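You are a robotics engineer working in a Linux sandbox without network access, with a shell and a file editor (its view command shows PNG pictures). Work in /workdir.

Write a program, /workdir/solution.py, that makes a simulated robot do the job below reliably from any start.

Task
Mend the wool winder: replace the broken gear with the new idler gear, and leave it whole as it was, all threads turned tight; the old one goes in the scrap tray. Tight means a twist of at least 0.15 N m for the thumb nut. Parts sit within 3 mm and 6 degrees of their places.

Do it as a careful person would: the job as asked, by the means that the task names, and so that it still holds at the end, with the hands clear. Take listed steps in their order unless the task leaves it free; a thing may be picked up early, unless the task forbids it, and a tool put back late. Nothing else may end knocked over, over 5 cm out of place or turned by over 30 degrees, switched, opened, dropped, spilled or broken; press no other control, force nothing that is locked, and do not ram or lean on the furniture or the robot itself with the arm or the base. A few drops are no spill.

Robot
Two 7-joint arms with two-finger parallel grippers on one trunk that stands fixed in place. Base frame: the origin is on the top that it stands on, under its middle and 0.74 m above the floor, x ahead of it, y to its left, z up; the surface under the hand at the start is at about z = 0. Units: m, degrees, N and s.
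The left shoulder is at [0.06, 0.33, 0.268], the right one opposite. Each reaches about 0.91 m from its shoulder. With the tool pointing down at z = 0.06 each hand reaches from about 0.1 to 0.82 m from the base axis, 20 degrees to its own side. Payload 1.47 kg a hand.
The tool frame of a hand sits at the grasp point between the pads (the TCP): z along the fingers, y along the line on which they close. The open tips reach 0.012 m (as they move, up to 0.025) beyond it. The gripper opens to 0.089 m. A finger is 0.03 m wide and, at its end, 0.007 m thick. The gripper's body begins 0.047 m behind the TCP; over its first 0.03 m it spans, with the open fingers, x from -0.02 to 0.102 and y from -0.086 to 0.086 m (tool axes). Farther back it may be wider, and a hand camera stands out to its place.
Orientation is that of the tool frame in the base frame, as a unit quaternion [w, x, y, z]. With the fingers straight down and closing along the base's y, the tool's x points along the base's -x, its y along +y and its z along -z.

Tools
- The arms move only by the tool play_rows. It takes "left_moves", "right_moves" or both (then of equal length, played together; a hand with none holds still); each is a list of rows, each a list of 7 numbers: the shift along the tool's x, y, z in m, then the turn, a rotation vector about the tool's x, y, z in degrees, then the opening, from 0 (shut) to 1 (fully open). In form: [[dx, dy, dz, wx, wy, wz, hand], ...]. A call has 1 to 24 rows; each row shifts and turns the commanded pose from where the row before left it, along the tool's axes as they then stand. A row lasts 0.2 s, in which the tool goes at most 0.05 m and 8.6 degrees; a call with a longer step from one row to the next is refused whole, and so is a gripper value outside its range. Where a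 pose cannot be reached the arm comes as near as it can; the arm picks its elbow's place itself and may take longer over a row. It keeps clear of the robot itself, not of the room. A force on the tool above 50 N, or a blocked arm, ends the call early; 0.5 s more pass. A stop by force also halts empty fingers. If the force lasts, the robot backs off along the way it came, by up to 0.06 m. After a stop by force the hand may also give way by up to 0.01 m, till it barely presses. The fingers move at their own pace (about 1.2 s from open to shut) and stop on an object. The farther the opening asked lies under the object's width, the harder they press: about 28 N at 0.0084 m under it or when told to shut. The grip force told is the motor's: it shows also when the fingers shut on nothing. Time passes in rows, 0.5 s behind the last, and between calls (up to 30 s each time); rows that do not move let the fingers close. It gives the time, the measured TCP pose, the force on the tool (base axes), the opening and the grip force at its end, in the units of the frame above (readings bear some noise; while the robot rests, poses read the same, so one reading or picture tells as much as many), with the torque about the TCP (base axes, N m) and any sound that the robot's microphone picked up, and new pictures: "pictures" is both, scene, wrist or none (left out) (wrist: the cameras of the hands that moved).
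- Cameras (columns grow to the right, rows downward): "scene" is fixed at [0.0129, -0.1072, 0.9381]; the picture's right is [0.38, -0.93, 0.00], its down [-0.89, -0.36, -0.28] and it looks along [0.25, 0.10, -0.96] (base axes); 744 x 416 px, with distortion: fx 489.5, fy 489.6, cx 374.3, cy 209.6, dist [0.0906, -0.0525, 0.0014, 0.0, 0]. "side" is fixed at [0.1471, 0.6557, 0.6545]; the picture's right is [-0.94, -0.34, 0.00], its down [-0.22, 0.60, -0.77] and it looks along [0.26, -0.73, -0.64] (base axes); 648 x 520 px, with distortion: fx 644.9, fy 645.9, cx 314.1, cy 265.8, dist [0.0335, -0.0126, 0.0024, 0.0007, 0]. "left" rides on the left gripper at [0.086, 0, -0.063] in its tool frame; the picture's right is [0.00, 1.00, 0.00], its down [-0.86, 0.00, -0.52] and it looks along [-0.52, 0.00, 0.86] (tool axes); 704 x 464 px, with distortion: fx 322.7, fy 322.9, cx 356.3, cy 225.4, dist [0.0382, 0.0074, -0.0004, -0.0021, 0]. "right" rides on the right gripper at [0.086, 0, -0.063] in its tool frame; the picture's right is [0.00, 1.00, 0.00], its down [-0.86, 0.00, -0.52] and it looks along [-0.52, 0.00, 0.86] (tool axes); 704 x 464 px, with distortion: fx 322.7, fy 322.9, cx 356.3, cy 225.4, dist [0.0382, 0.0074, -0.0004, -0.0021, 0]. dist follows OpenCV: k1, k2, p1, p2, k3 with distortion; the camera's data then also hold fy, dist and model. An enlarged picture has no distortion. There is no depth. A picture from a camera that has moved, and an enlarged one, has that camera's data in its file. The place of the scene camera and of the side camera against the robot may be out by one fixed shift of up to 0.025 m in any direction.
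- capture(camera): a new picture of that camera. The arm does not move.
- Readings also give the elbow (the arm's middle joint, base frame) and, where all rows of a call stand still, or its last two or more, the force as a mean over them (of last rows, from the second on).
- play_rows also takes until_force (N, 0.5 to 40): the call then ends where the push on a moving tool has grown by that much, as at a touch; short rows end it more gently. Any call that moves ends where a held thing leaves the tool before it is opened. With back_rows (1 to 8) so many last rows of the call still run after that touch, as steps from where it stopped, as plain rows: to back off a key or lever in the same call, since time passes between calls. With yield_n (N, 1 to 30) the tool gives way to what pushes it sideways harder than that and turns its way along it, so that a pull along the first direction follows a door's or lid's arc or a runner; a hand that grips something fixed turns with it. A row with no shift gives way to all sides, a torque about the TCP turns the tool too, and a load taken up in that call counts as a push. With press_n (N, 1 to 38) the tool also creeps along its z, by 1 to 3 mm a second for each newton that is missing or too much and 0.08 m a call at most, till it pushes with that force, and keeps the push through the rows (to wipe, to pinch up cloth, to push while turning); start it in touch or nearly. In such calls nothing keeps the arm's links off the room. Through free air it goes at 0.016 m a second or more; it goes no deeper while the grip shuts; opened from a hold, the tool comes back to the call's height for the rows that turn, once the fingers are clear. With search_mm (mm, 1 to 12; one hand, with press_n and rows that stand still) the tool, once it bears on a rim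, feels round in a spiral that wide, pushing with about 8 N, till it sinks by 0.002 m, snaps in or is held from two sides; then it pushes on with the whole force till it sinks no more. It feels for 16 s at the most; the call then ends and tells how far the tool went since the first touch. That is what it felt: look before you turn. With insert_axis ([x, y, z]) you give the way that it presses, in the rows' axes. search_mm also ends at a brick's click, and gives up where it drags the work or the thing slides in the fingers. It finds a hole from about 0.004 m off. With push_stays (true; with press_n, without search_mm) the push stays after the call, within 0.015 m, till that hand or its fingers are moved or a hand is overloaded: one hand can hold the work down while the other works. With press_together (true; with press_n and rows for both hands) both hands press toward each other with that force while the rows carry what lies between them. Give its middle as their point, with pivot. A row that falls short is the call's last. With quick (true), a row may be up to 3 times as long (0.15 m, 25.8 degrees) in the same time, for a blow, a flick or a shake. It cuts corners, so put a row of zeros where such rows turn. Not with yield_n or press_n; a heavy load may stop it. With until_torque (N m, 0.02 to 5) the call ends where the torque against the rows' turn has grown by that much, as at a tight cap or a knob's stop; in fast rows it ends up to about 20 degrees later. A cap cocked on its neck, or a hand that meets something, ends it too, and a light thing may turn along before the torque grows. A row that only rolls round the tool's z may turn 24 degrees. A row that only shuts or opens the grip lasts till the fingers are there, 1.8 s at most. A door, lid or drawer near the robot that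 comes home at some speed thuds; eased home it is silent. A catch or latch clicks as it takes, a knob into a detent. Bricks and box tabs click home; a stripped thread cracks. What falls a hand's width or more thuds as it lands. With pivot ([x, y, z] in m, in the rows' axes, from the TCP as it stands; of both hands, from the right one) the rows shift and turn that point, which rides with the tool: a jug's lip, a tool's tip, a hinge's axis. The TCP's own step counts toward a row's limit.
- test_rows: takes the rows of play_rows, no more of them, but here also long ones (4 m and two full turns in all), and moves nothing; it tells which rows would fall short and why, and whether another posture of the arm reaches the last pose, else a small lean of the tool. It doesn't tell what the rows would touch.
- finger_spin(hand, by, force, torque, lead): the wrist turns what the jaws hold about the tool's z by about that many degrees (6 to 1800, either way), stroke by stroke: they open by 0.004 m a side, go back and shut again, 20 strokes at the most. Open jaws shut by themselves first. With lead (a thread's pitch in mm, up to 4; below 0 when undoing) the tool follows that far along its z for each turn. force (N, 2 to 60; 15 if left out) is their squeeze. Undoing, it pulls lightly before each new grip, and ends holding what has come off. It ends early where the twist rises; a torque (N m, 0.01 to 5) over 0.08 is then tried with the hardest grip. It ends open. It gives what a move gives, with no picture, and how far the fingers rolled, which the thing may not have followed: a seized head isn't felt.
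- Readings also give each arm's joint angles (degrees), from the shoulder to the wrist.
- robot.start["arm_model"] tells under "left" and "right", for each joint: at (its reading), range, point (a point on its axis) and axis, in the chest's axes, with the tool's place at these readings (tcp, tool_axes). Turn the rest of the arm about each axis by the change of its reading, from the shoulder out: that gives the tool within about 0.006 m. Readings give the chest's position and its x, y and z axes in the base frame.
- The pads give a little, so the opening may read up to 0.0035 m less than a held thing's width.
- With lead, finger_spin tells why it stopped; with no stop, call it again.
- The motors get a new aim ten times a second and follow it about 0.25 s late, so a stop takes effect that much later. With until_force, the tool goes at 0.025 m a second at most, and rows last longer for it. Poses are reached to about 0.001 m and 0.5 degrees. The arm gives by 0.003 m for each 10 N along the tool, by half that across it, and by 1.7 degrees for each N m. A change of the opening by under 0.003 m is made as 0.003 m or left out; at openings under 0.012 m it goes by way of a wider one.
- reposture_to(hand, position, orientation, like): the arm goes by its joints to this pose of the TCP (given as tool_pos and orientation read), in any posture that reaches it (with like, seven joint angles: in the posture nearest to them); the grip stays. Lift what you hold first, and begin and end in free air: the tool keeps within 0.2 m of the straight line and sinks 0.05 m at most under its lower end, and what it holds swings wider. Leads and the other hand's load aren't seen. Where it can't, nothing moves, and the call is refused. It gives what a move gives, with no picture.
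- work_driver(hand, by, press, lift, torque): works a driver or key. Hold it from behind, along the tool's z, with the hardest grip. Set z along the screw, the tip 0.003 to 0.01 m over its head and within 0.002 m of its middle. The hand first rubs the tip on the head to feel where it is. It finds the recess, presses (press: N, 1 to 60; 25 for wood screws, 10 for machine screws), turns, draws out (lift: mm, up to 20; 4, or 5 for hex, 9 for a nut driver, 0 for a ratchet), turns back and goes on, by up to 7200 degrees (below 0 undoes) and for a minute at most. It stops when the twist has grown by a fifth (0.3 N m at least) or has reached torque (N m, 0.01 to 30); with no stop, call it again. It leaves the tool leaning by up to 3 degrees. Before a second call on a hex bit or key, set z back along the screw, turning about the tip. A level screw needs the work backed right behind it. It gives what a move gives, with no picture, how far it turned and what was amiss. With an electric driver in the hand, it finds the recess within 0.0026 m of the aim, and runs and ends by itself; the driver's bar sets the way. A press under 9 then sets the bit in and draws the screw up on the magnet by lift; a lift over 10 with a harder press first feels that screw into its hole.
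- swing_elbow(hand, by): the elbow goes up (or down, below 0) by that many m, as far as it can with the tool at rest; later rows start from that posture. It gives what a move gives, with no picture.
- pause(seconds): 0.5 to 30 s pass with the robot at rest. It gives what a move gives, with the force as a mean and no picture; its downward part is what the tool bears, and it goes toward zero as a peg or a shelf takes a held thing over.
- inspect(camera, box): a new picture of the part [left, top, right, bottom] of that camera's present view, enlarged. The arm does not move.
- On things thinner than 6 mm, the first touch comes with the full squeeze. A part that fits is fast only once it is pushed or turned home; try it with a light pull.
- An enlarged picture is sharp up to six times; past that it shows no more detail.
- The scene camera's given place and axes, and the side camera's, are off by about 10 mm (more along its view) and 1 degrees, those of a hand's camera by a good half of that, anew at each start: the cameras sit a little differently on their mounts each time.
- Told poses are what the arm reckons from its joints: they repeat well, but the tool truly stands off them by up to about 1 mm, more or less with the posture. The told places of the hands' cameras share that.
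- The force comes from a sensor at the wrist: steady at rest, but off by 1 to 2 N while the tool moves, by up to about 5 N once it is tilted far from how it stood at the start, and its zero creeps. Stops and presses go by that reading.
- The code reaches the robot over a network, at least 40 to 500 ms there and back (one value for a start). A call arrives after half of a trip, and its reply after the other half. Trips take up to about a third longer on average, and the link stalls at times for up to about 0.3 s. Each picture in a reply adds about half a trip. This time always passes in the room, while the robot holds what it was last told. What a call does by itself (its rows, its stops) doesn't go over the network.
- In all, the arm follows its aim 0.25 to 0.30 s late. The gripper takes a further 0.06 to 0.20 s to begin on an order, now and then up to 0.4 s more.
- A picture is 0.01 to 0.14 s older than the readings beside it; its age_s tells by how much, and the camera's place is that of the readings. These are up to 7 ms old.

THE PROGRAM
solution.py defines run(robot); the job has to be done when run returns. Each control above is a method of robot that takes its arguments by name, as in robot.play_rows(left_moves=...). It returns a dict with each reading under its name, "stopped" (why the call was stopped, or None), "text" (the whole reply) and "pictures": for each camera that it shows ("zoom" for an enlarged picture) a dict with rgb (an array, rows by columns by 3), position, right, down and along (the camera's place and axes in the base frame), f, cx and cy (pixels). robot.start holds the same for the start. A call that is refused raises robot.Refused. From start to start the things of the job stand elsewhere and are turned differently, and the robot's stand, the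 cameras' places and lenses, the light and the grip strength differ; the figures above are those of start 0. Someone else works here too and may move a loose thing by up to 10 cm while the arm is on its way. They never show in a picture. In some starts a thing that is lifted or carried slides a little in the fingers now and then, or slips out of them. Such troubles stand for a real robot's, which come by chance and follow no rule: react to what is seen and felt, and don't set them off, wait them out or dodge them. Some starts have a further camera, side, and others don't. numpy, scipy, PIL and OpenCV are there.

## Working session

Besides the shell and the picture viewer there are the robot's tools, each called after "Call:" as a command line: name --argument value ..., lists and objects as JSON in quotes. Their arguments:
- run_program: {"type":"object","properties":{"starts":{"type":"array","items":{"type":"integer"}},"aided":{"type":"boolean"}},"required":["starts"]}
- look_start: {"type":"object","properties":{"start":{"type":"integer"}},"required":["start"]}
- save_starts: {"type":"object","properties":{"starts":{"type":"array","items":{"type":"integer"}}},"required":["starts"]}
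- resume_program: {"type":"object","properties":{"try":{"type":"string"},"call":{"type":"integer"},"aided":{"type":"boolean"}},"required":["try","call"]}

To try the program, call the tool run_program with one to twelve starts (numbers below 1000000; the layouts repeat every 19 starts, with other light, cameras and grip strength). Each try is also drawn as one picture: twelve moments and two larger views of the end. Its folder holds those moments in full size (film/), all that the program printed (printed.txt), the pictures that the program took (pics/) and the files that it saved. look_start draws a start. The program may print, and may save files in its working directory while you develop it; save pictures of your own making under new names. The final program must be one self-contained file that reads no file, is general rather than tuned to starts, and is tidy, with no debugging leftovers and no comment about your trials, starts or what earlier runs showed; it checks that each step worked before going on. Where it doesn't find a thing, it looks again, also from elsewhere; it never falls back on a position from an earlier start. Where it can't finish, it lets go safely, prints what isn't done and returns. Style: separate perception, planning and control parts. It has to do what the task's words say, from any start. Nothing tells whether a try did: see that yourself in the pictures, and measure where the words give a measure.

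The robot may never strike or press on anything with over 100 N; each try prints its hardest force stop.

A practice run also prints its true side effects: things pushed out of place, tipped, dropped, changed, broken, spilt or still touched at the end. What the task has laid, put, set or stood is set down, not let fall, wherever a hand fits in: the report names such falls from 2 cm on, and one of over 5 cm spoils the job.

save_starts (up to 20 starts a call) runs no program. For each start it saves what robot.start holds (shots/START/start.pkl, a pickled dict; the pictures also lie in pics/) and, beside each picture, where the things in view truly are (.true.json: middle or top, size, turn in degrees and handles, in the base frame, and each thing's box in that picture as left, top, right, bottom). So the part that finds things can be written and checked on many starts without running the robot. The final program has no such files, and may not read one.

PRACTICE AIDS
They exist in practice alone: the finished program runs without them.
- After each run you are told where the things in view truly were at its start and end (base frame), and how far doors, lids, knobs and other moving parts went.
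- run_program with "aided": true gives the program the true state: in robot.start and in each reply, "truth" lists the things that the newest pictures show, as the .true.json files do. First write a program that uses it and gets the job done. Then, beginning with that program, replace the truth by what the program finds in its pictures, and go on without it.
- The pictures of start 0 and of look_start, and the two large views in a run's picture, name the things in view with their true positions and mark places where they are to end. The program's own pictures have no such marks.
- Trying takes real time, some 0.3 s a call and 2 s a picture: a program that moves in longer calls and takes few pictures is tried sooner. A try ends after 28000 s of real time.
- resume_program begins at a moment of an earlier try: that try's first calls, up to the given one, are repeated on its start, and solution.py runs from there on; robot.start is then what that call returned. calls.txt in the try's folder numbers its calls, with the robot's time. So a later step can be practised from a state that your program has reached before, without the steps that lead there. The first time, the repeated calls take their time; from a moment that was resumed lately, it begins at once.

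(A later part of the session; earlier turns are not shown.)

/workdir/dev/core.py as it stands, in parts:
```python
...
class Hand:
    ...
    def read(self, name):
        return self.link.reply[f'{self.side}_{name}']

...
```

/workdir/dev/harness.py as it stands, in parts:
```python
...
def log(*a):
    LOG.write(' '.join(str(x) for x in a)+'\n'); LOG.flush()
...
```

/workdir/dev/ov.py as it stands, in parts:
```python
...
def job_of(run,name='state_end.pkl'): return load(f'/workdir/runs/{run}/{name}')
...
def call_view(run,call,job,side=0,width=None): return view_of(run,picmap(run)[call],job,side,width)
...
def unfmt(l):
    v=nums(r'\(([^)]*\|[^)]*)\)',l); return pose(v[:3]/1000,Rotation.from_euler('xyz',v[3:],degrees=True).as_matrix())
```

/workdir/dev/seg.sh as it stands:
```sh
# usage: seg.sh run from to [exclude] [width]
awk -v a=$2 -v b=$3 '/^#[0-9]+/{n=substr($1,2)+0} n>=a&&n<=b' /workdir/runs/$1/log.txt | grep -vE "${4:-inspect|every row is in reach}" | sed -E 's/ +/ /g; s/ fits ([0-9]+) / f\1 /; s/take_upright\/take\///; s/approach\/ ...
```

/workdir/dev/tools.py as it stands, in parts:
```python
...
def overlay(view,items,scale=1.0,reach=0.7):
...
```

Call:
run_program --starts '[19,20,22,31,34,37,7,8,11,32,23,28]' --aided true

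```text
start 19: the program ran to its end; ended at 910 s after 433 calls; force stops 0; side effects: none; picture: runs/042_start19/film.png
truly, at the start (base frame, m): drive gear middle [0.365, 0.045, 0.043], turned -90.0 degrees; spindle gear middle [0.365, -0.039, 0.042], turned -90.0 degrees; idler gear middle [0.249, 0.238, 0.006], turned 18.0 degrees; bridge plate middle [0.365, 0.009, 0.036], turned -90.0 degrees; thumb nut middle [0.365, -0.003, 0.048], turned -90.0 degrees; crank middle [0.365, 0.058, 0.077], turned -90.0 degrees; winding cone middle [0.365, -0.043, 0.104], turned -90.0 degrees; broken gear middle [0.365, -0.003, 0.024], turned -90.0 degrees; dish top [0.225, -0.19, 0.004], turned -75.0 degrees; wool winder leaflet middle [0.567, 0.053, 0.133], turned -104.0 degrees; finial middle [0.355, 0.34, 0.015], turned 180.0 degrees; scrap tray middle [0.225, -0.19, 0.009], turned -75.0 degrees; padded arm middle [0.272, 0.404, 0.007], turned -93.0 degrees; bust section middle [0.408, 0.45, 0.04], turned -100.0 degrees
truly, at the end (base frame, m): drive gear middle [0.365, 0.045, 0.043], turned -91.0 degrees; spindle gear middle [0.365, -0.039, 0.042], turned -90.0 degrees; idler gear middle [0.365, -0.003, 0.024], turned 30.0 degrees; bridge plate middle [0.365, 0.009, 0.036], turned -90.0 degrees; thumb nut middle [0.365, -0.003, 0.047], turned 28.0 degrees; crank middle [0.365, 0.058, 0.077], turned -91.0 degrees; winding cone middle [0.091, -0.046, 0.048], turned -90.0 degrees; broken gear middle [0.226, -0.189, 0.01], turned 150.0 degrees; dish top [0.225, -0.19, 0.004], turned -75.0 degrees; padded arm middle [0.274, 0.484, 0.007], turned -86.0 degrees; bust section middle [0.408, 0.45, 0.04], turned -100.0 degrees; dress form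 foot middle [0.335, 0.6, 0.013], turned -90.0 degrees; padded arm middle [0.272, 0.404, 0.007], turned -93.0 degrees; finial middle [0.355, 0.34, 0.015], turned 180.0 degrees; waist section middle [0.265, 0.73, 0.013], turned -105.0 degrees
#313 Setback: the cone doesn't stay in one place.
#322 Setback: the cone was moved.
#348 Setback: the cone doesn't stay in one place.
#357 Setback: the cone was moved.
#387 Setback: the cone doesn't stay in one place.
#401 Setback: the cone was moved.
#429 Setback: the cone doesn't stay in one place.
GAVE UP at fit the cone

start 20: the program ran to its end; ended at 621 s after 321 calls; force stops 0; side effects: none; picture: runs/042_start20/film.png
truly, at the start (base frame, m): drive gear middle [0.315, 0.095, 0.043], turned -90.0 degrees; idler gear middle [0.226, 0.13, 0.006], turned 143.0 degrees; bridge plate middle [0.315, 0.059, 0.036], turned -90.0 degrees; thumb nut middle [0.315, 0.047, 0.048], turned -90.0 degrees; crank middle [0.315, 0.108, 0.077], turned -90.0 degrees; winding cone middle [0.315, 0.007, 0.104], turned -90.0 degrees; broken gear middle [0.315, 0.047, 0.024], turned -90.0 degrees; dish top [0.295, -0.158, 0.004], turned -56.0 degrees; wool winder leaflet middle [0.56, 0.047, 0.133], turned -85.0 degrees; scrap tray middle [0.295, -0.158, 0.009], turned -56.0 degrees; finial middle [0.305, 0.39, 0.015], turned 180.0 degrees; bust section middle [0.358, 0.5, 0.04], turned -100.0 degrees; padded arm middle [0.222, 0.454, 0.007], turned -93.0 degrees
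truly, at the end (base frame, m): drive gear middle [0.315, 0.095, 0.043], turned -91.0 degrees; idler gear middle [0.315, 0.047, 0.024], turned -130.0 degrees; bridge plate middle [0.315, 0.058, 0.036], turned -90.0 degrees; thumb nut middle [0.315, 0.047, 0.047], turned 26.0 degrees; crank middle [0.315, 0.108, 0.077], turned -89.0 degrees; winding cone middle [0.315, 0.006, 0.104], turned -90.0 degrees; broken gear middle [0.297, -0.159, 0.01], turned -149.0 degrees; dish top [0.295, -0.158, 0.004], turned -56.0 degrees; bust section middle [0.358, 0.5, 0.04], turned -100.0 degrees; padded arm middle [0.224, 0.534, 0.007], turned -86.0 degrees; padded arm middle [0.222, 0.454, 0.007], turned -93.0 degrees; finial middle [0.305, 0.39, 0.015], turned 180.0 degrees; dress form foot middle [0.285, 0.65, 0.013], turned -90.0 degrees
DONE 321 calls

start 22: the program ran to its end; ended at 705 s after 344 calls; force stops 0; side effects: none; picture: runs/042_start22/film.png
truly, at the start (base frame, m): drive gear middle [0.265, -0.055, 0.043], turned -90.0 degrees; idler gear middle [0.212, 0.091, 0.006], turned 32.0 degrees; bridge plate middle [0.265, -0.091, 0.036], turned -90.0 degrees; thumb nut middle [0.265, -0.103, 0.048], turned -90.0 degrees; crank middle [0.265, -0.041, 0.077], turned -90.0 degrees; winding cone middle [0.265, -0.143, 0.104], turned -90.0 degrees; broken gear middle [0.265, -0.103, 0.024], turned -90.0 degrees; dish top [0.234, -0.363, 0.004], turned -88.0 degrees; wool winder leaflet middle [0.456, 0.0, 0.133], turned -80.0 degrees; scrap tray middle [0.234, -0.363, 0.009], turned -88.0 degrees; finial middle [0.255, 0.24, 0.015], turned -180.0 degrees
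truly, at the end (base frame, m): drive gear middle [0.265, -0.055, 0.043], turned -91.0 degrees; idler gear middle [0.265, -0.103, 0.024], turned 70.0 degrees; bridge plate middle [0.265, -0.09, 0.036], turned -90.0 degrees; thumb nut middle [0.265, -0.103, 0.047], turned -34.0 degrees; crank middle [0.266, -0.041, 0.077], turned -94.0 degrees; winding cone middle [0.265, -0.143, 0.104], turned -91.0 degrees; broken gear middle [0.233, -0.364, 0.01], turned -135.0 degrees; dish top [0.234, -0.363, 0.004], turned -88.0 degrees; dress form foot middle [0.235, 0.5, 0.013], turned -90.0 degrees; hip section middle [0.285, 0.64, 0.023], turned -78.0 degrees; dress form leaflet middle [0.524, 0.5, 0.133], turned -90.0 degrees; bust section middle [0.308, 0.35, 0.04], turned -100.0 degrees; waist section middle [0.165, 0.63, 0.013], turned -105.0 degrees; scrap tray middle [0.234, -0.363, 0.009], turned -88.0 degrees; padded arm middle [0.173, 0.384, 0.007], turned -86.0 degrees
#138 Setback: the bridge plate slipped out of the fingers.
DONE 344 calls

start 31: the program ran to its end; ended at 603 s after 319 calls; force stops 0; side effects: none; picture: runs/042_start31/film.png
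truly, at the start (base frame, m): drive gear middle [0.315, -0.005, 0.043], turned -90.0 degrees; idler gear middle [0.256, 0.12, 0.006], turned -175.0 degrees; bridge plate middle [0.315, -0.041, 0.036], turned -90.0 degrees; thumb nut middle [0.315, -0.053, 0.048], turned -90.0 degrees; crank middle [0.315, 0.008, 0.077], turned -90.0 degrees; winding cone middle [0.315, -0.093, 0.104], turned -90.0 degrees; broken gear middle [0.315, -0.053, 0.024], turned -90.0 degrees; dish top [0.328, -0.262, 0.004], turned -85.0 degrees; wool winder leaflet middle [0.532, -0.106, 0.133], turned -95.0 degrees; scrap tray middle [0.328, -0.262, 0.009], turned -85.0 degrees; finial middle [0.305, 0.29, 0.015], turned 180.0 degrees; bust section middle [0.358, 0.4, 0.04], turned -100.0 degrees; padded arm middle [0.222, 0.354, 0.007], turned -93.0 degrees
truly, at the end (base frame, m): drive gear middle [0.315, -0.005, 0.043], turned -90.0 degrees; idler gear middle [0.315, -0.053, 0.024], turned -170.0 degrees; bridge plate middle [0.315, -0.042, 0.036], turned -90.0 degrees; thumb nut middle [0.315, -0.053, 0.047], turned 76.0 degrees; crank middle [0.315, 0.008, 0.077], turned -90.0 degrees; winding cone middle [0.315, -0.093, 0.104], turned -91.0 degrees; broken gear middle [0.329, -0.262, 0.01], turned -135.0 degrees; dish top [0.328, -0.262, 0.004], turned -85.0 degrees; dress form foot middle [0.285, 0.55, 0.013], turned -90.0 degrees; bust section middle [0.358, 0.4, 0.04], turned -100.0 degrees; padded arm middle [0.223, 0.434, 0.007], turned -86.0 degrees; hip section middle [0.335, 0.69, 0.023], turned -78.0 degrees; waist section middle [0.215, 0.68, 0.013], turned -105.0 degrees; padded arm middle [0.222, 0.354, 0.007], turned -93.0 degrees; dress form leaflet middle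 [0.574, 0.55, 0.133], turned -90.0 degrees
DONE 319 calls

start 34: the program ran to its end; ended at 593 s after 316 calls; force stops 0; side effects: none; picture: runs/042_start34/film.png
truly, at the start (base frame, m): drive gear middle [0.315, 0.095, 0.043], turned -90.0 degrees; idler gear middle [0.192, 0.154, 0.006], turned 76.0 degrees; bridge plate middle [0.315, 0.059, 0.036], turned -90.0 degrees; thumb nut middle [0.315, 0.047, 0.048], turned -90.0 degrees; crank middle [0.315, 0.108, 0.077], turned -90.0 degrees; winding cone middle [0.315, 0.007, 0.104], turned -90.0 degrees; broken gear middle [0.315, 0.047, 0.024], turned -90.0 degrees; dish top [0.198, -0.135, 0.004], turned -123.0 degrees; wool winder leaflet middle [0.542, 0.083, 0.133], turned -91.0 degrees; scrap tray middle [0.198, -0.135, 0.009], turned -123.0 degrees; finial middle [0.305, 0.39, 0.015], turned 180.0 degrees; bust section middle [0.358, 0.5, 0.04], turned -100.0 degrees
truly, at the end (base frame, m): drive gear middle [0.315, 0.095, 0.043], turned -91.0 degrees; idler gear middle [0.315, 0.047, 0.024], turned 130.0 degrees; bridge plate middle [0.316, 0.059, 0.036], turned -90.0 degrees; thumb nut middle [0.315, 0.047, 0.047], turned 172.0 degrees; crank middle [0.315, 0.108, 0.077], turned -90.0 degrees; winding cone middle [0.315, 0.007, 0.104], turned -90.0 degrees; broken gear middle [0.199, -0.134, 0.01], turned -75.0 degrees; dish top [0.198, -0.135, 0.004], turned -123.0 degrees; bust section middle [0.358, 0.5, 0.04], turned -100.0 degrees; padded arm middle [0.224, 0.534, 0.007], turned -86.0 degrees; padded arm middle [0.222, 0.454, 0.007], turned -93.0 degrees; finial middle [0.305, 0.39, 0.015], turned 180.0 degrees; dress form foot middle [0.285, 0.65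, 0.013], turned -90.0 degrees
DONE 316 calls

start 37: the program ran to its end; ended at 600 s after 318 calls; force stops 0; side effects: none; picture: runs/042_start37/film.png
truly, at the start (base frame, m): drive gear middle [0.365, 0.045, 0.043], turned -90.0 degrees; spindle gear middle [0.365, -0.039, 0.042], turned -90.0 degrees; idler gear middle [0.243, 0.202, 0.006], turned 37.0 degrees; bridge plate middle [0.365, 0.009, 0.036], turned -90.0 degrees; thumb nut middle [0.365, -0.003, 0.048], turned -90.0 degrees; crank middle [0.365, 0.058, 0.077], turned -90.0 degrees; winding cone middle [0.365, -0.043, 0.104], turned -90.0 degrees; broken gear middle [0.365, -0.003, 0.024], turned -90.0 degrees; dish top [0.248, -0.189, 0.004], turned -75.0 degrees; wool winder leaflet middle [0.537, -0.086, 0.133], turned -87.0 degrees; scrap tray middle [0.248, -0.189, 0.009], turned -75.0 degrees; finial middle [0.355, 0.34, 0.015], turned 180.0 degrees
truly, at the end (base frame, m): drive gear middle [0.365, 0.045, 0.043], turned -90.0 degrees; spindle gear middle [0.365, -0.039, 0.042], turned -91.0 degrees; idler gear middle [0.365, -0.003, 0.024], turned 69.0 degrees; bridge plate middle [0.366, 0.009, 0.036], turned -90.0 degrees; thumb nut middle [0.365, -0.003, 0.047], turned 27.0 degrees; crank middle [0.365, 0.058, 0.077], turned -90.0 degrees; winding cone middle [0.365, -0.043, 0.104], turned -91.0 degrees; broken gear middle [0.249, -0.19, 0.01], turned -121.0 degrees; dish top [0.248, -0.189, 0.004], turned -75.0 degrees; padded arm middle [0.274, 0.484, 0.007], turned -86.0 degrees; bust section middle [0.408, 0.45, 0.04], turned -100.0 degrees; dress form foot middle [0.335, 0.6, 0.013], turned -90.0 degrees; padded arm middle [0.272, 0.404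, 0.007], turned -93.0 degrees; finial middle [0.355, 0.34, 0.015], turned 180.0 degrees
DONE 318 calls

start 7: the program ran to its end; ended at 698 s after 314 calls; force stops 0; side effects: none; picture: runs/042_start7/film.png
truly, at the start (base frame, m): drive gear middle [0.315, 0.045, 0.043], turned -90.0 degrees; spindle gear middle [0.315, -0.039, 0.042], turned -90.0 degrees; idler gear middle [0.286, 0.208, 0.006], turned -130.0 degrees; bridge plate middle [0.315, 0.009, 0.036], turned -90.0 degrees; thumb nut middle [0.315, -0.003, 0.048], turned -90.0 degrees; crank middle [0.315, 0.058, 0.077], turned -90.0 degrees; winding cone middle [0.315, -0.043, 0.104], turned -90.0 degrees; broken gear middle [0.315, -0.003, 0.024], turned -90.0 degrees; dish top [0.258, -0.268, 0.004], turned -85.0 degrees; wool winder leaflet middle [0.526, -0.048, 0.133], turned -93.0 degrees; finial middle [0.305, 0.34, 0.015], turned 180.0 degrees; scrap tray middle [0.258, -0.268, 0.009], turned -85.0 degrees; bust section middle [0.358, 0.45, 0.04], turned -100.0 degrees; padded arm middle [0.222, 0.404, 0.007], turned -93.0 degrees
truly, at the end (base frame, m): drive gear middle [0.315, 0.045, 0.043], turned -90.0 degrees; spindle gear middle [0.315, -0.039, 0.042], turned -91.0 degrees; idler gear middle [0.315, -0.003, 0.024], turned -110.0 degrees; bridge plate middle [0.315, 0.009, 0.036], turned -90.0 degrees; thumb nut middle [0.315, -0.003, 0.047], turned 77.0 degrees; crank middle [0.315, 0.058, 0.077], turned -90.0 degrees; winding cone middle [0.315, -0.043, 0.104], turned -91.0 degrees; broken gear middle [0.259, -0.268, 0.01], turned -119.0 degrees; dish top [0.258, -0.268, 0.004], turned -85.0 degrees; bust section middle [0.358, 0.45, 0.04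], turned -100.0 degrees; padded arm middle [0.224, 0.484, 0.007], turned -86.0 degrees; dress form foot middle [0.285, 0.6, 0.013], turned -90.0 degrees; padded arm middle [0.222, 0.404, 0.007], turned -93.0 degrees; finial middle [0.305, 0.34, 0.015], turned 180.0 degrees; dress form leaflet middle [0.574, 0.6, 0.133], turned -90.0 degrees; hip section middle [0.335, 0.74, 0.023], turned -78.0 degrees
DONE 314 calls

start 8: the program ran to its end; ended at 809 s after 370 calls; force stops 0; side effects: none; picture: runs/042_start8/film.png
truly, at the start (base frame, m): drive gear middle [0.315, 0.095, 0.043], turned -90.0 degrees; idler gear middle [0.068, 0.189, 0.006], turned 30.0 degrees; bridge plate middle [0.315, 0.059, 0.036], turned -90.0 degrees; thumb nut middle [0.315, 0.047, 0.048], turned -90.0 degrees; crank middle [0.315, 0.108, 0.077], turned -90.0 degrees; winding cone middle [0.315, 0.007, 0.104], turned -90.0 degrees; broken gear middle [0.315, 0.047, 0.024], turned -90.0 degrees; dish top [0.238, -0.181, 0.004], turned -86.0 degrees; wool winder leaflet middle [0.487, 0.084, 0.133], turned -90.0 degrees; finial middle [0.305, 0.39, 0.015], turned 180.0 degrees; scrap tray middle [0.238, -0.181, 0.009], turned -86.0 degrees
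truly, at the end (base frame, m): drive gear middle [0.315, 0.095, 0.043], turned -90.0 degrees; idler gear middle [0.315, 0.047, 0.024], turned 70.0 degrees; bridge plate middle [0.314, 0.059, 0.036], turned -90.0 degrees; thumb nut middle [0.315, 0.047, 0.047], turned -37.0 degrees; crank middle [0.314, 0.108, 0.077], turned -86.0 degrees; winding cone middle [0.315, 0.007, 0.104], turned -91.0 degrees; broken gear middle [0.239, -0.181, 0.01], turned 136.0 degrees; dish top [0.238, -0.181, 0.004], turned -86.0 degrees; bust section middle [0.358, 0.5, 0.04], turned -100.0 degrees; padded arm middle [0.224, 0.534, 0.007], turned -86.0 degrees; padded arm middle [0.222, 0.454, 0.007], turned -93.0 degrees; finial middle [0.305, 0.39, 0.015], turned 180.0 degrees; dress form foot middle [0.285, 0.65, 0.013], turned -90.0 degrees
DONE 370 calls

start 11: the program ran to its end; ended at 603 s after 321 calls; force stops 0; side effects: none; picture: runs/042_start11/film.png
truly, at the start (base frame, m): drive gear middle [0.365, 0.145, 0.043], turned -90.0 degrees; idler gear middle [0.222, 0.164, 0.006], turned -121.0 degrees; bridge plate middle [0.365, 0.109, 0.036], turned -90.0 degrees; thumb nut middle [0.365, 0.097, 0.048], turned -90.0 degrees; crank middle [0.365, 0.158, 0.077], turned -90.0 degrees; winding cone middle [0.365, 0.057, 0.104], turned -90.0 degrees; broken gear middle [0.365, 0.097, 0.024], turned -90.0 degrees; dish top [0.251, -0.128, 0.004], turned -72.0 degrees; wool winder leaflet middle [0.518, 0.164, 0.133], turned -87.0 degrees; finial middle [0.355, 0.44, 0.015], turned 180.0 degrees; scrap tray middle [0.251, -0.128, 0.009], turned -72.0 degrees; padded arm middle [0.272, 0.504, 0.007], turned -93.0 degrees; bust section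 middle [0.408, 0.55, 0.04], turned -100.0 degrees; padded arm middle [0.274, 0.584, 0.007], turned -86.0 degrees
truly, at the end (base frame, m): drive gear middle [0.365, 0.145, 0.043], turned -90.0 degrees; idler gear middle [0.365, 0.097, 0.024], turned -90.0 degrees; bridge plate middle [0.365, 0.109, 0.036], turned -90.0 degrees; thumb nut middle [0.365, 0.097, 0.047], turned 111.0 degrees; crank middle [0.365, 0.158, 0.077], turned -90.0 degrees; winding cone middle [0.365, 0.057, 0.104], turned -91.0 degrees; broken gear middle [0.252, -0.129, 0.01], turned -119.0 degrees; dish top [0.251, -0.128, 0.004], turned -72.0 degrees; padded arm middle [0.272, 0.504, 0.007], turned -93.0 degrees; bust section middle [0.408, 0.55, 0.04], turned -100.0 degrees; padded arm middle [0.274, 0.584, 0.007], turned -86.0 degrees; finial middle [0.355, 0.44, 0.015], turned 180.0 degrees; dress form foot middle [0.335, 0.7, 0.013], turned -90.0 degrees
DONE 321 calls

start 32: the program ran to its end; ended at 706 s after 338 calls; force stops 0; side effects: none; picture: runs/042_start32/film.png
truly, at the start (base frame, m): drive gear middle [0.365, 0.045, 0.043], turned -90.0 degrees; spindle gear middle [0.365, -0.039, 0.042], turned -90.0 degrees; idler gear middle [0.185, 0.271, 0.006], turned -157.0 degrees; bridge plate middle [0.365, 0.009, 0.036], turned -90.0 degrees; thumb nut middle [0.365, -0.003, 0.048], turned -90.0 degrees; crank middle [0.365, 0.058, 0.077], turned -90.0 degrees; winding cone middle [0.365, -0.043, 0.104], turned -90.0 degrees; broken gear middle [0.365, -0.003, 0.024], turned -90.0 degrees; dish top [0.331, -0.212, 0.004], turned -84.0 degrees; wool winder leaflet middle [0.575, -0.129, 0.133], turned -96.0 degrees; scrap tray middle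 [0.331, -0.212, 0.009], turned -84.0 degrees; finial middle [0.355, 0.34, 0.015], turned 180.0 degrees; padded arm middle [0.272, 0.404, 0.007], turned -93.0 degrees; bust section middle [0.408, 0.45, 0.04], turned -100.0 degrees
truly, at the end (base frame, m): drive gear middle [0.365, 0.045, 0.043], turned -91.0 degrees; spindle gear middle [0.365, -0.039, 0.042], turned -90.0 degrees; idler gear middle [0.365, -0.003, 0.024], turned -130.0 degrees; bridge plate middle [0.365, 0.009, 0.036], turned -90.0 degrees; thumb nut middle [0.365, -0.003, 0.047], turned 65.0 degrees; crank middle [0.365, 0.058, 0.077], turned -91.0 degrees; winding cone middle [0.365, -0.043, 0.104], turned -93.0 degrees; broken gear middle [0.33, -0.211, 0.01], turned -135.0 degrees; dish top [0.331, -0.212, 0.004], turned -84.0 degrees; padded arm middle [0.274, 0.484, 0.007], turned -86.0 degrees; bust section middle [0.408, 0.45, 0.04], turned -100.0 degrees; dress form foot middle [0.335, 0.6, 0.013], turned -90.0 degrees; padded arm middle [0.272, 0.404, 0.007], turned -93.0 degrees; finial middle [0.355, 0.34, 0.015], turned 180.0 degrees; waist section middle [0.265, 0.73, 0.013], turned -105.0 degrees
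#170 Setback: the new gear slipped out of the fingers.
DONE 338 calls

start 23: the program ran to its end; ended at 756 s after 330 calls; force stops 0; side effects: none; picture: runs/042_start23/film.png
truly, at the start (base frame, m): drive gear middle [0.265, -0.055, 0.043], turned -90.0 degrees; spindle gear middle [0.265, -0.139, 0.042], turned -90.0 degrees; idler gear middle [0.07, 0.084, 0.006], turned 139.0 degrees; bridge plate middle [0.265, -0.091, 0.036], turned -90.0 degrees; thumb nut middle [0.265, -0.103, 0.048], turned -90.0 degrees; crank middle [0.265, -0.041, 0.077], turned -90.0 degrees; winding cone middle [0.265, -0.143, 0.104], turned -90.0 degrees; broken gear middle [0.265, -0.103, 0.024], turned -90.0 degrees; dish top [0.201, -0.347, 0.004], turned -56.0 degrees; wool winder leaflet middle [0.468, -0.05, 0.133], turned -102.0 degrees; scrap tray middle [0.201, -0.347, 0.009], turned -56.0 degrees; finial middle [0.255, 0.24, 0.015], turned -180.0 degrees
truly, at the end (base frame, m): drive gear middle [0.265, -0.055, 0.043], turned -90.0 degrees; spindle gear middle [0.265, -0.139, 0.042], turned -89.0 degrees; idler gear middle [0.265, -0.103, 0.024], turned -10.0 degrees; bridge plate middle [0.266, -0.091, 0.036], turned -90.0 degrees; thumb nut middle [0.265, -0.103, 0.047], turned 53.0 degrees; crank middle [0.265, -0.041, 0.077], turned -90.0 degrees; winding cone middle [0.265, -0.143, 0.104], turned -90.0 degrees; broken gear middle [0.204, -0.349, 0.01], turned 165.0 degrees; dish top [0.201, -0.347, 0.004], turned -56.0 degrees; square pole middle [0.295, 0.75, 0.12], turned -90.0 degrees; dress form foot middle [0.235, 0.5, 0.013], turned -90.0 degrees; hip section middle [0.285, 0.64, 0.023], turned -78.0 degrees;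 dress form leaflet middle [0.524, 0.5, 0.133], turned -90.0 degrees; bust section middle [0.308, 0.35, 0.04], turned -100.0 degrees; waist section middle [0.165, 0.63, 0.013], turned -105.0 degrees; padded arm middle [0.173, 0.384, 0.007], turned -86.0 degrees
DONE 330 calls

start 28: the program ran to its end; ended at 736 s after 337 calls; force stops 0; side effects: none; picture: runs/042_start28/film.png
truly, at the start (base frame, m): drive gear middle [0.315, 0.095, 0.043], turned -90.0 degrees; spindle gear middle [0.315, 0.011, 0.042], turned -90.0 degrees; idler gear middle [0.198, 0.182, 0.006], turned 51.0 degrees; bridge plate middle [0.315, 0.059, 0.036], turned -90.0 degrees; thumb nut middle [0.315, 0.047, 0.048], turned -90.0 degrees; crank middle [0.315, 0.109, 0.077], turned -90.0 degrees; winding cone middle [0.315, 0.007, 0.104], turned -90.0 degrees; broken gear middle [0.315, 0.047, 0.024], turned -90.0 degrees; dish top [0.246, -0.152, 0.004], turned -86.0 degrees; wool winder leaflet middle [0.542, 0.025, 0.133], turned -81.0 degrees; scrap tray middle [0.246, -0.152, 0.009], turned -86.0 degrees; finial middle [0.305, 0.39, 0.015], turned -180.0 degrees
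truly, at the end (base frame, m): drive gear middle [0.315, 0.095, 0.043], turned -90.0 degrees; spindle gear middle [0.315, 0.011, 0.042], turned -89.0 degrees; idler gear middle [0.315, 0.047, 0.024], turned 90.0 degrees; bridge plate middle [0.315, 0.059, 0.036], turned -90.0 degrees; thumb nut middle [0.315, 0.047, 0.047], turned -4.0 degrees; crank middle [0.315, 0.108, 0.077], turned -90.0 degrees; winding cone middle [0.315, 0.007, 0.104], turned -90.0 degrees; broken gear middle [0.247, -0.15, 0.01], turned -44.0 degrees; dish top [0.246, -0.152, 0.004], turned -86.0 degrees; bust section middle [0.358, 0.5, 0.04], turned -100.0 degrees; padded arm middle [0.223, 0.534, 0.007], turned -86.0 degrees; padded arm middle [0.222, 0.454, 0.007], turned -93.0 degrees; finial middle [0.305, 0.39, 0.015], turned -180.0 degrees; dress form foot middle [0.285, 0.65, 0.013], turned -90.0 degrees
#186 Setback: no hand can get at the bridge plate's seat.
#187 Setback: no hand can get at the bridge plate's seat.
DONE 337 calls
```

```bash
cd /workdir; sh dev/seg.sh 042_start19 278 323 "inspect|every row|raise_elbow|let_go" 215 | sed 's/fit\///; s/pick_up\///;  s/ d \[[^]]*\]//; s/ tint.*mid//; s/ F \[.*w / w /' | head -70
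```

```text
#278 606s click_on r (365.60 46.40 85.50 | 0.3 0.8 -91.0) w 22.1/28 j3 30 j7 -30
#279 607s click_on r (365.00 46.20 84.70 | 0.3 0.8 -91.0) w 22.1/28 j3 30 j7 -30 heard: snap
#280 609s click_on/relax r (364.80 45.80 84.70 | 0.3 1.0 -91.0) w 22.1/28 j3 30 j7 -30
#281 610s click_on/relax r (364.70 45.40 84.70 | 0.2 0.9 -91.0) w 22.1/28 j3 30 j7 -30
#282 611s click_on/relax r (364.70 45.20 84.80 | 0.2 0.9 -91.0) w 22.1/28 j3 30 j7 -30
 rec crank OK (365.22 45.28 58.04 | 0 0.2 89.0) score 0.81 n 263 [365.46 58.91 77.23] T[365. 58. 77.] yaw -91.0 tilt 0
#286 _run_module_as_main/_run_code capture scene 
=== step 10 fit the cone call 286 real 1095 cpu 20
 rank 299 of 480 ('r (174.05 -0.55 68.47 | 0.0 0.0 -90.2) pen 0.0 str 0.0', (-1, 0)) 0.3s
 MOVED winding cone [0.174, -0.006, 0.048] -90.0 -> [0.091, -0.046, 0.048] -90.0 0
#288 620s go r (173.70 0.00 128.50 | 0.1 0.1 -90.4) w 51.2/0 j3 40 j7 -31
 rec cone NO (174.05 -0.80 0.00 | 0.0 0.0 89.8) score 0.00 n 347 [174.03 -5.15 48.31] T[ 91. -46. 48.] yaw -90.0 tilt 0
#290 confirm/look capture right 
 cand cone [(93, -36, -158), (90, -39, 75)] 1.3s
 rec cone OK (92.09 -40.30 -0.14 | -0.7 0 87.2) score 0.82 n 252 [ 91.25 -44.65 48.17] T[ 91. -46. 48.] yaw -90.0 tilt 0
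 rank 326 of 528 ('r (135.59 28.53 169.95 | 0.0 0.0 -92.8) pen 0.0 str 0.0', (-1, 0)) 0.2s
#293 631s go r (135.60 28.30 229.40 | 0.2 0.1 -92.8) w 51.2/0 j3 39 j7 -24
 rec cone NO (134.04 27.36 101.48 | 0.0 0 75.7) score 0.07 n 348 [132.97 23.15 149.8 ] T[ 91. -46. 48.] yaw -90.0 tilt 0
#296 confirm/look capture right 
 cand cone [(92, -42, 90)] 0.5s
 rec cone OK (76.48 -57.93 6.44 | 19.5 -20.3 -176.4) score 0.84 n 239 [ 95.35 -40.64 47.64] T[ 91. -46. 48.] yaw -90.0 tilt 0
 rank 299 of 528 ('r (116.67 23.81 169.64 | 11.9 0.0 128.5) pen 2.9 str 0.4', (-1, 0)) 0.2s
#299 646s go r (126.90 31.80 227.80 | 12.0 0 128.3) w 51.2/0 j3 55 j7 109
 rec cone NO (105.20 0.71 112.67 | 19.4 -18.6 -177.8) score 0.10 n 337 [123.19 17.46 154.5 ] T[ 91. -46. 48.] yaw -90.0 tilt 0
#302 confirm/look capture right 
 cand cone [(90, -43, 75)] 0.8s
 rec cone OK (91.39 -40.38 1.69 | -0.4 -0.4 86.4) score 0.80 n 323 [ 90.75 -45.04 49.97] T[ 91. -46. 48.] yaw -90.0 tilt 0
 rank 312 of 528 ('r (126.37 -36.23 169.95 | 0.0 0.0 -93.6) pen 0.0 str 0.0', (-1, 0)) 0.2s
#305 660s go r (126.40 -36.30 230.20 | 0.0 0.0 -93.5) w 51.2/0 j3 19 j7 -20
 rec cone NO (127.56 -38.55 101.48 | 0.0 0 80.9) score 0.04 n 349 [126.87 -42.84 149.8 ] T[ 91. -46. 48.] yaw -90.0 tilt 0
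#307 confirm/look capture right 
 cand cone [(93, -43, 75)] 0.6s
 rec cone OK (91.91 -40.06 0.04 | 0.2 -1.2 88.5) score 0.74 n 265 [ 91.96 -45.46 48.24] T[ 91. -46. 48.] yaw -90.0 tilt 0
 rank 253 of 528 ('r (108.24 -6.28 169.73 | -8.9 0 -62.7) pen 2.6 str 0.0', (-1, 0)) 0.3s
#310 670s go r (116.10 -2.40 228.80 | -9.1 0.2 -62.6) w 51.2/0 j3 13 j7 -49
 rec cone NO (107.29 -5.37 101.48 | 0.0 0.0 91.3) score 0.08 n 350 [107.39 -9.72 149.8 ] T[ 91. -46. 48.] yaw -90.0 tilt 0
#312 confirm/look capture right 
 cand cone [(91, -41, 90)] 0.5s
 rec cone OK (93.09 -40.63 0.86 | -1.5 0.3 86.3) score 0.77 n 216 [ 91.59 -44.6 49.19] T[ 91. -46. 48.] yaw -90.0 tilt 0
PRINT Setback: the cone doesn't stay in one place.
 rank 207 of 528 ('r (96.13 0.61 168.90 | -13.1 14.6 -53.5) pen 5.3 str 0.0', (-1, 15)) 0.3s
#315 681s go r (105.60 8.90 227.50 | -12.8 14.5 -53.6) w 51.2/0 j3 6 j7 -69
 rec cone NO (91.40 0.34 101.48 | 0 0 101.1) score 0.05 n 269 [ 92.24 -3.93 149.8 ] T[ 91. -46. 48.] yaw -90.0 tilt 0
#317 confirm/look capture right 
 cand cone [(89, -39, 98), (194, -37, 172)] 0.7s
 rec cone OK (91.42 -39.59 0.36 | -0.4 -1.5 90.7) score 0.71 n 214 [ 91.15 -45.25 48.53] T[ 91. -46. 48.] yaw -90.0 tilt 0
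#319 692s come_down/go r (93.10 -3.50 168.90 | -13.2 14.7 -49.1) w 51.2/0 j3 7 j7 -75
 rec cone NO (86.60 -3.10 101.48 | 0 0.0 98.1) score 0.04 n 267 [ 87.22 -7.4 149.8 ] T[ 91. -46. 48.] yaw -90.0 tilt 0
#321 confirm/look capture right 
 cand cone [(91, -43, 98), (179, -32, 165), (69, -134, 105)] 1.0s
 rec cone OK (108.99 -56.01 -6.23 | -16.3 -15.8 12.3) score 0.70 n 161 [ 89.66 -46.34 37.2 ] T[ 91. -46. 48.] yaw -90.0 tilt 0
PRINT Setback: the cone was moved.
#323 say capture scene 
```

```bash
cd /workdir; for r in 22 8; do n=$(grep "=== step 9" runs/042_start$r/log.txt | awk '{print $8}'); sh dev/seg.sh 042_start$r $n $((n+30)) "inspect|every row|raise_elbow|let_go|rank|relax" 190 | sed 's/fit\///; s/pick_up\///;  s/ d \[[^]]*\]//; s/ tint.*mid//; s/ Tz.*w / w /; s/ j3.*j7 -*[0-9]*//' | grep -E "rec crank|winder|feel_down|ease_on|snap"; done; sh dev/seg.sh 042_start28 178 196 "inspect|raise_elbow|let_go" 200 | sed 's/fit\///; s/pick_up\///;  s/ d \[[^]]*\]//; s/ tint.*mid//; s/ F \[.*w / w /'
```

```text
 fit winder (264.62 -101.26 0.18 | 0.0 0 90.2) score 0.73 n 205 mount 
#298 636s ease_on r (264.70 -52.60 101.00 | -0.6 0.3 -88.1) F [ 0.1 -0.5 0. ] w 22.0/28
#299 639s ease_on/feel_down r (265.10 -52.20 91.70 | -0.6 0.4 -87.9) F [-0.1 -0.2 -0.1] w 22.0/28 TOUCH
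#300 641s ease_on/feel_down r (265.60 -52.10 86.10 | -0.6 0.3 -87.9) F [-0.1 -0.6 0.8] w 22.0/28 TOUCH
#305 648s click_on r (265.30 -52.40 84.60 | -0.3 0.5 -88.1) F [-1.3 -4. 13.8] w 22.0/28 heard: snap
 fit winder (316.52 46.97 0.43 | -0.1 0.0 89.8) score 0.84 n 188 mount 
#321 724s ease_on r (316.90 94.40 102.10 | 0.3 1.5 -92.7) F [0. 0. 0.2] w 21.6/28
#322 727s ease_on/feel_down r (317.00 94.90 94.40 | 0.3 1.5 -92.7) F [0.3 0. 0.4] w 21.6/28 TOUCH
#323 729s ease_on/feel_down r (317.20 95.30 94.50 | 0.3 1.5 -92.7) F [ 0.3 -0.1 0.5] w 21.6/28 TOUCH
#324 730s ease_on/feel_down r (317.20 95.30 94.60 | 0.3 1.5 -92.7) F [0.3 0.2 0.6] w 21.6/28 TOUCH
#325 736s ease_on r (315.40 94.30 85.80 | -0.3 1.5 -92.7) F [-0.2 0.1 1.1] w 21.6/28 the right tool went since the first touch: [-0.0017, -0.0015, -0.0086] stopped
#326 737s ease_on/feel_down r (315.40 94.60 85.80 | -0.3 1.5 -92.7) F [-0.2 0. 0.8] w 21.6/29 TOUCH
#332 746s click_on r (315.20 94.70 84.70 | -0.2 1.6 -92.8) F [-2.9 -3.6 16. ] w 21.6/28 heard: snap
#178 reaches test_rows every row is in reach
#179 394s go r (329.50 -329.50 87.80 | 0 -0.3 -89.7) w 48.0/0 j3 2 j7 -91
 rec bridge plate OK (329.03 -341.62 -0.10 | 0.0 0 90.3) score 0.55 n 325 [ 328.98 -329.62 4.3 ] T[ 329. -330. 5.] yaw -90.0 tilt 0
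#181 398s come_down/go r (329.50 -329.30 27.60 | 0.3 0.2 -89.7) w 48.0/0 j3 1 j7 -91
 rec bridge plate NO (328.57 -342.79 -0.10 | 0.0 0 90.1) score 0.44 n 325 [ 328.55 -330.79 4.3 ] T[ 329. -330. 5.] yaw -90.0 tilt 0
#183 confirm/look capture right 
 cand bridge plate [(329, -341, 90), (329, -301, -90), (329, -385, 90)] 0.6s
 rec bridge plate OK (329.83 -341.19 3.41 | -8.6 0.5 90.2) score 0.76 n 401 [ 329.14 -329.15 7.66] T[ 329. -330. 5.] yaw -90.0 tilt 0
#185 404s close_on/set_opening r (329.40 -329.40 27.50 | 0.3 0.2 -89.7) w 32.0/28 j3 1 j7 -91
#186 406s lift r (329.20 -329.40 42.40 | 0.3 0.2 -89.7) w 32.0/29 j3 1 j7 -91
 rank 0 of 1 0.0s
PRINT Setback: no hand can get at the bridge plate's seat.
#187 409s back_off/lift r (329.70 -330.00 81.90 | 0.3 0.2 -89.7) w 32.0/28 j3 3 j7 -92
 rank 0 of 1 0.0s
PRINT Setback: no hand can get at the bridge plate's seat.
#188 411s back_off/lift r (329.00 -330.00 121.90 | 0.3 0.2 -89.7) w 32.0/28 j3 2 j7 -92
 rank 658 of 960 ('r (320.90 -328.90 29.98 | -8.3 -2.4 -89.5) pen 0.7 str 0.1', '') 0.5s
#189 back_off/set_down/reaches test_rows every row is in reach
#190 415s back_off/set_down/go r (326.60 -328.80 69.90 | -8.3 -2.2 -89.6) w 32.0/28 j3 5 j7 -88
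#191 417s back_off/set_down/lower r (327.00 -328.60 42.30 | -8.3 -2.2 -89.6) w 32.0/28 j3 5 j7 -87
#192 420s back_off/set_down/lower/feel_down r (327.20 -328.90 32.60 | -8.4 -2.0 -89.5) w 32.0/28 j3 5 j7 -87 TOUCH
#193 422s back_off/set_down/lower/feel_down r (327.80 -328.80 31.40 | -8.7 -2.3 -89.5) w 32.0/27 j3 5 j7 -86 TOUCH
 rec bridge plate OK (323.16 -343.11 1.26 | 3.0 0.3 90.1) score 0.78 n 401 [ 323.38 -331.08 5.58] T[ 324. -331. 5.] yaw -90.0 tilt 0
 rank 22 of 36 ('r (322.94 -332.05 26.90 | 0.0 0.0 -89.9) pen 0.0 str 0.3', (-1, 0)) 0.0s
```

```bash
cd /workdir; for r in 22 8 20 32; do n=$(grep "=== step 9" runs/042_start$r/log.txt | awk '{print $8}'); sh dev/seg.sh 042_start$r $n $((n+34)) "inspect" 230 | sed 's/fit\///; s/pick_up\///;  s/ tint.*mid//; s/ F .*w / w /; s/ j3.*j7 -*[0-9]*//' | grep -E "rec crank|close_on" | sed -E 's/ d \[[^]]*\]//'; echo; done; grep -E "fit winder.*mount \[" runs/042_start*/log.txt | sed 's/runs.042_//; s/.log.txt: *fit winder//' | cut -c1-140; python3 - <<'E'
import sys; sys.path.insert(0,'/workdir/dev')
from ov import *
run='042_start28'; job=job_of(run); L=open(f'runs/{run}/log.txt').read().split('\n'); ims=[]
for c in (180,182):
    i=[k for k,l in enumerate(L) if l.startswith('#%d '%c)][0]; v=call_view(run,c,job,0,0.048)
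    ims.append(overlay(v,[(PLATE,unfmt(L[i+1]))]))
cv2.imwrite('/tmp/m.png',np.hstack(ims))
E
```

```text
 rec crank OK (150.27 -79.98 0.00 | 0 0.0 90.2) score 0.88 n 262 [150.23 -66.43 19.25] T[151. -67. 19.] yaw -90.0 tilt 0
 rec crank OK (150.20 -80.11 0.00 | 0 0.0 90.1) score 0.89 n 205 [150.17 -66.56 19.25] T[151. -67. 19.] yaw -90.0 tilt 0
#291 628s close_on/set_opening r (150.20 -79.00 26.60 | -0.3 0.0 -89.7) w 22.0/28
 rec crank OK (263.77 -53.66 88.77 | -0.3 0.3 88.3) score 0.87 n 196 [264.06 -40.02 107.96] T[265. -41. 107.] yaw -92.0 tilt 0
 rec crank OK (264.08 -53.55 58.51 | -0.1 0.1 86.6) score 0.84 n 271 [264.83 -39.97 77.73] T[266. -41. 77.] yaw -94.0 tilt 0
#318 667s close_on/set_opening r (378.40 -265.20 69.30 | 0.3 0.2 -89.4) w 35.6/28

 rec crank OK (356.46 -199.66 0.00 | 0 0.0 92.9) score 0.85 n 274 [ 355.78 -186.13 19.25] T[ 354. -187. 19.] yaw -87.0 tilt 0
 rec crank OK (356.16 -200.10 0.00 | 0 0.0 92.8) score 0.82 n 225 [ 355.5 -186.56 19.25] T[ 354. -187. 19.] yaw -87.0 tilt 0
#314 714s close_on/set_opening r (356.20 -199.60 26.70 | 0.1 0.2 -86.9) w 22.1/29
 rec crank OK (315.62 95.56 86.83 | 0.1 1.6 92.4) score 0.75 n 209 [315.06 109.62 105.7 ] T[314. 110. 105.] yaw -83.0 tilt 2
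 rec crank OK (316.64 95.20 59.05 | -0.1 0.1 93.9) score 0.83 n 271 [315.68 108.74 78.29] T[314. 108. 77.] yaw -86.0 tilt 0

 rec crank OK (428.14 -187.42 0.00 | 0.0 0.0 97.1) score 0.86 n 265 [ 426.48 -173.97 19.25] T[ 425. -175. 19.] yaw -83.0 tilt 0
 rec crank OK (428.39 -187.84 0.00 | 0.0 0.0 97.1) score 0.77 n 206 [ 426.73 -174.39 19.25] T[ 425. -175. 19.] yaw -83.0 tilt 0
#266 546s close_on/set_opening r (428.10 -186.90 27.90 | -0.1 -0.2 -83.4) w 22.1/28
 rec crank OK (315.84 95.21 89.73 | 0.2 0.5 90.8) score 0.79 n 195 [315.71 108.94 108.86] T[314. 108. 108.] yaw -87.0 tilt 0
 rec crank OK (316.83 95.47 58.47 | 0.1 0.2 91.1) score 0.82 n 268 [316.6 109.08 77.67] T[315. 108. 77.] yaw -89.0 tilt 0

 rec crank OK (256.80 -91.68 0.00 | 0.0 0.0 89.9) score 0.84 n 270 [256.83 -78.13 19.25] T[259. -79. 19.] yaw -91.0 tilt 0
 rec crank OK (257.05 -91.82 0.00 | 0.0 0.0 90.0) score 0.89 n 201 [257.05 -78.27 19.25] T[259. -79. 19.] yaw -91.0 tilt 0
#286 626s close_on/set_opening r (257.00 -91.70 26.20 | -0.3 0.0 -90.0) w 22.1/28
 rec crank OK (363.57 43.66 87.52 | 0 0.4 88.3) score 0.86 n 188 [363.95 57.35 106.66] T[365. 57. 106.] yaw -92.0 tilt 0
 rec crank OK (363.25 45.06 57.46 | 0.1 0.2 89.6) score 0.80 n 271 [363.4 58.68 76.66] T[365. 58. 77.] yaw -91.0 tilt 0
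#311 664s close_on/set_opening r (174.80 -0.10 68.70 | -0.2 0 -92.9) w 35.6/28

start11 (366.37 96.41 -0.00 | -0.0 -0.0 89.4) score 0.81 n 5174 mount [ 0.44  1.75 -9.54 -0.07 -0.09  0.07]
start19 (364.98 -2.83 0.00 | -0.0 0.0 89.7) score 0.86 n 5165 mount [-0.02 -2.64 -0.94 -0.13  0.37  0.4 ]
start20 (315.47 46.56 0.00 | -0.0 0.0 89.7) score 0.86 n 5204 mount [-3.32 -3.28  8.86  0.04 -0.25  0.37]
start22 (264.40 -101.46 -0.00 | -0.0 -0.0 90.2) score 0.89 n 5170 mount [ 2.22 -1.95 -2.89  0.24  0.16 -0.28]
start23 (266.01 -102.04 0.00 | -0.0 -0.0 89.5) score 0.85 n 5194 mount [-2.72 -4.42 -3.59 -0.28  0.48  0.39]
start28 (314.71 46.72 -0.00 | -0.0 0.0 90.1) score 0.80 n 5200 mount [  2.31  -0.1  -14.15   0.22  -0.35  -0.49]
start31 (315.46 -53.94 0.00 | -0.0 0.0 90.3) score 0.79 n 5109 mount [-0.45 -0.6  -2.17 -0.48  0.32  0.13]
start32 (364.20 -3.46 -0.00 | -0.0 0.0 90.3) score 0.77 n 5089 mount [-0.25  2.81 10.77 -0.12 -0.03 -0.11]
start34 (316.12 46.19 -0.00 | -0.0 0.0 90.0) score 0.85 n 5260 mount [ 1.71 -0.16 -3.81  0.4  -0.24 -0.11]
start37 (366.74 -2.23 0.00 | -0.0 -0.0 90.4) score 0.88 n 5201 mount [-3.35 -2.28 12.23 -0.31 -0.48  0.08]
start7 (314.81 -3.45 0.00 | -0.0 -0.0 89.5) score 0.90 n 5253 mount [-4.2  -7.3  -2.69 -0.28 -0.35  0.59]
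start8 (316.02 46.59 -0.00 | -0.0 0.0 89.6) score 0.89 n 5258 mount [-3.    3.91 -0.91  0.5   0.04  0.18]
start8 (314.63 46.18 -0.00 | -0.0 0.0 89.7) score 0.86 n 4020 mount [ 2.58  1.35  6.52  0.42 -0.37 -0.37]
```

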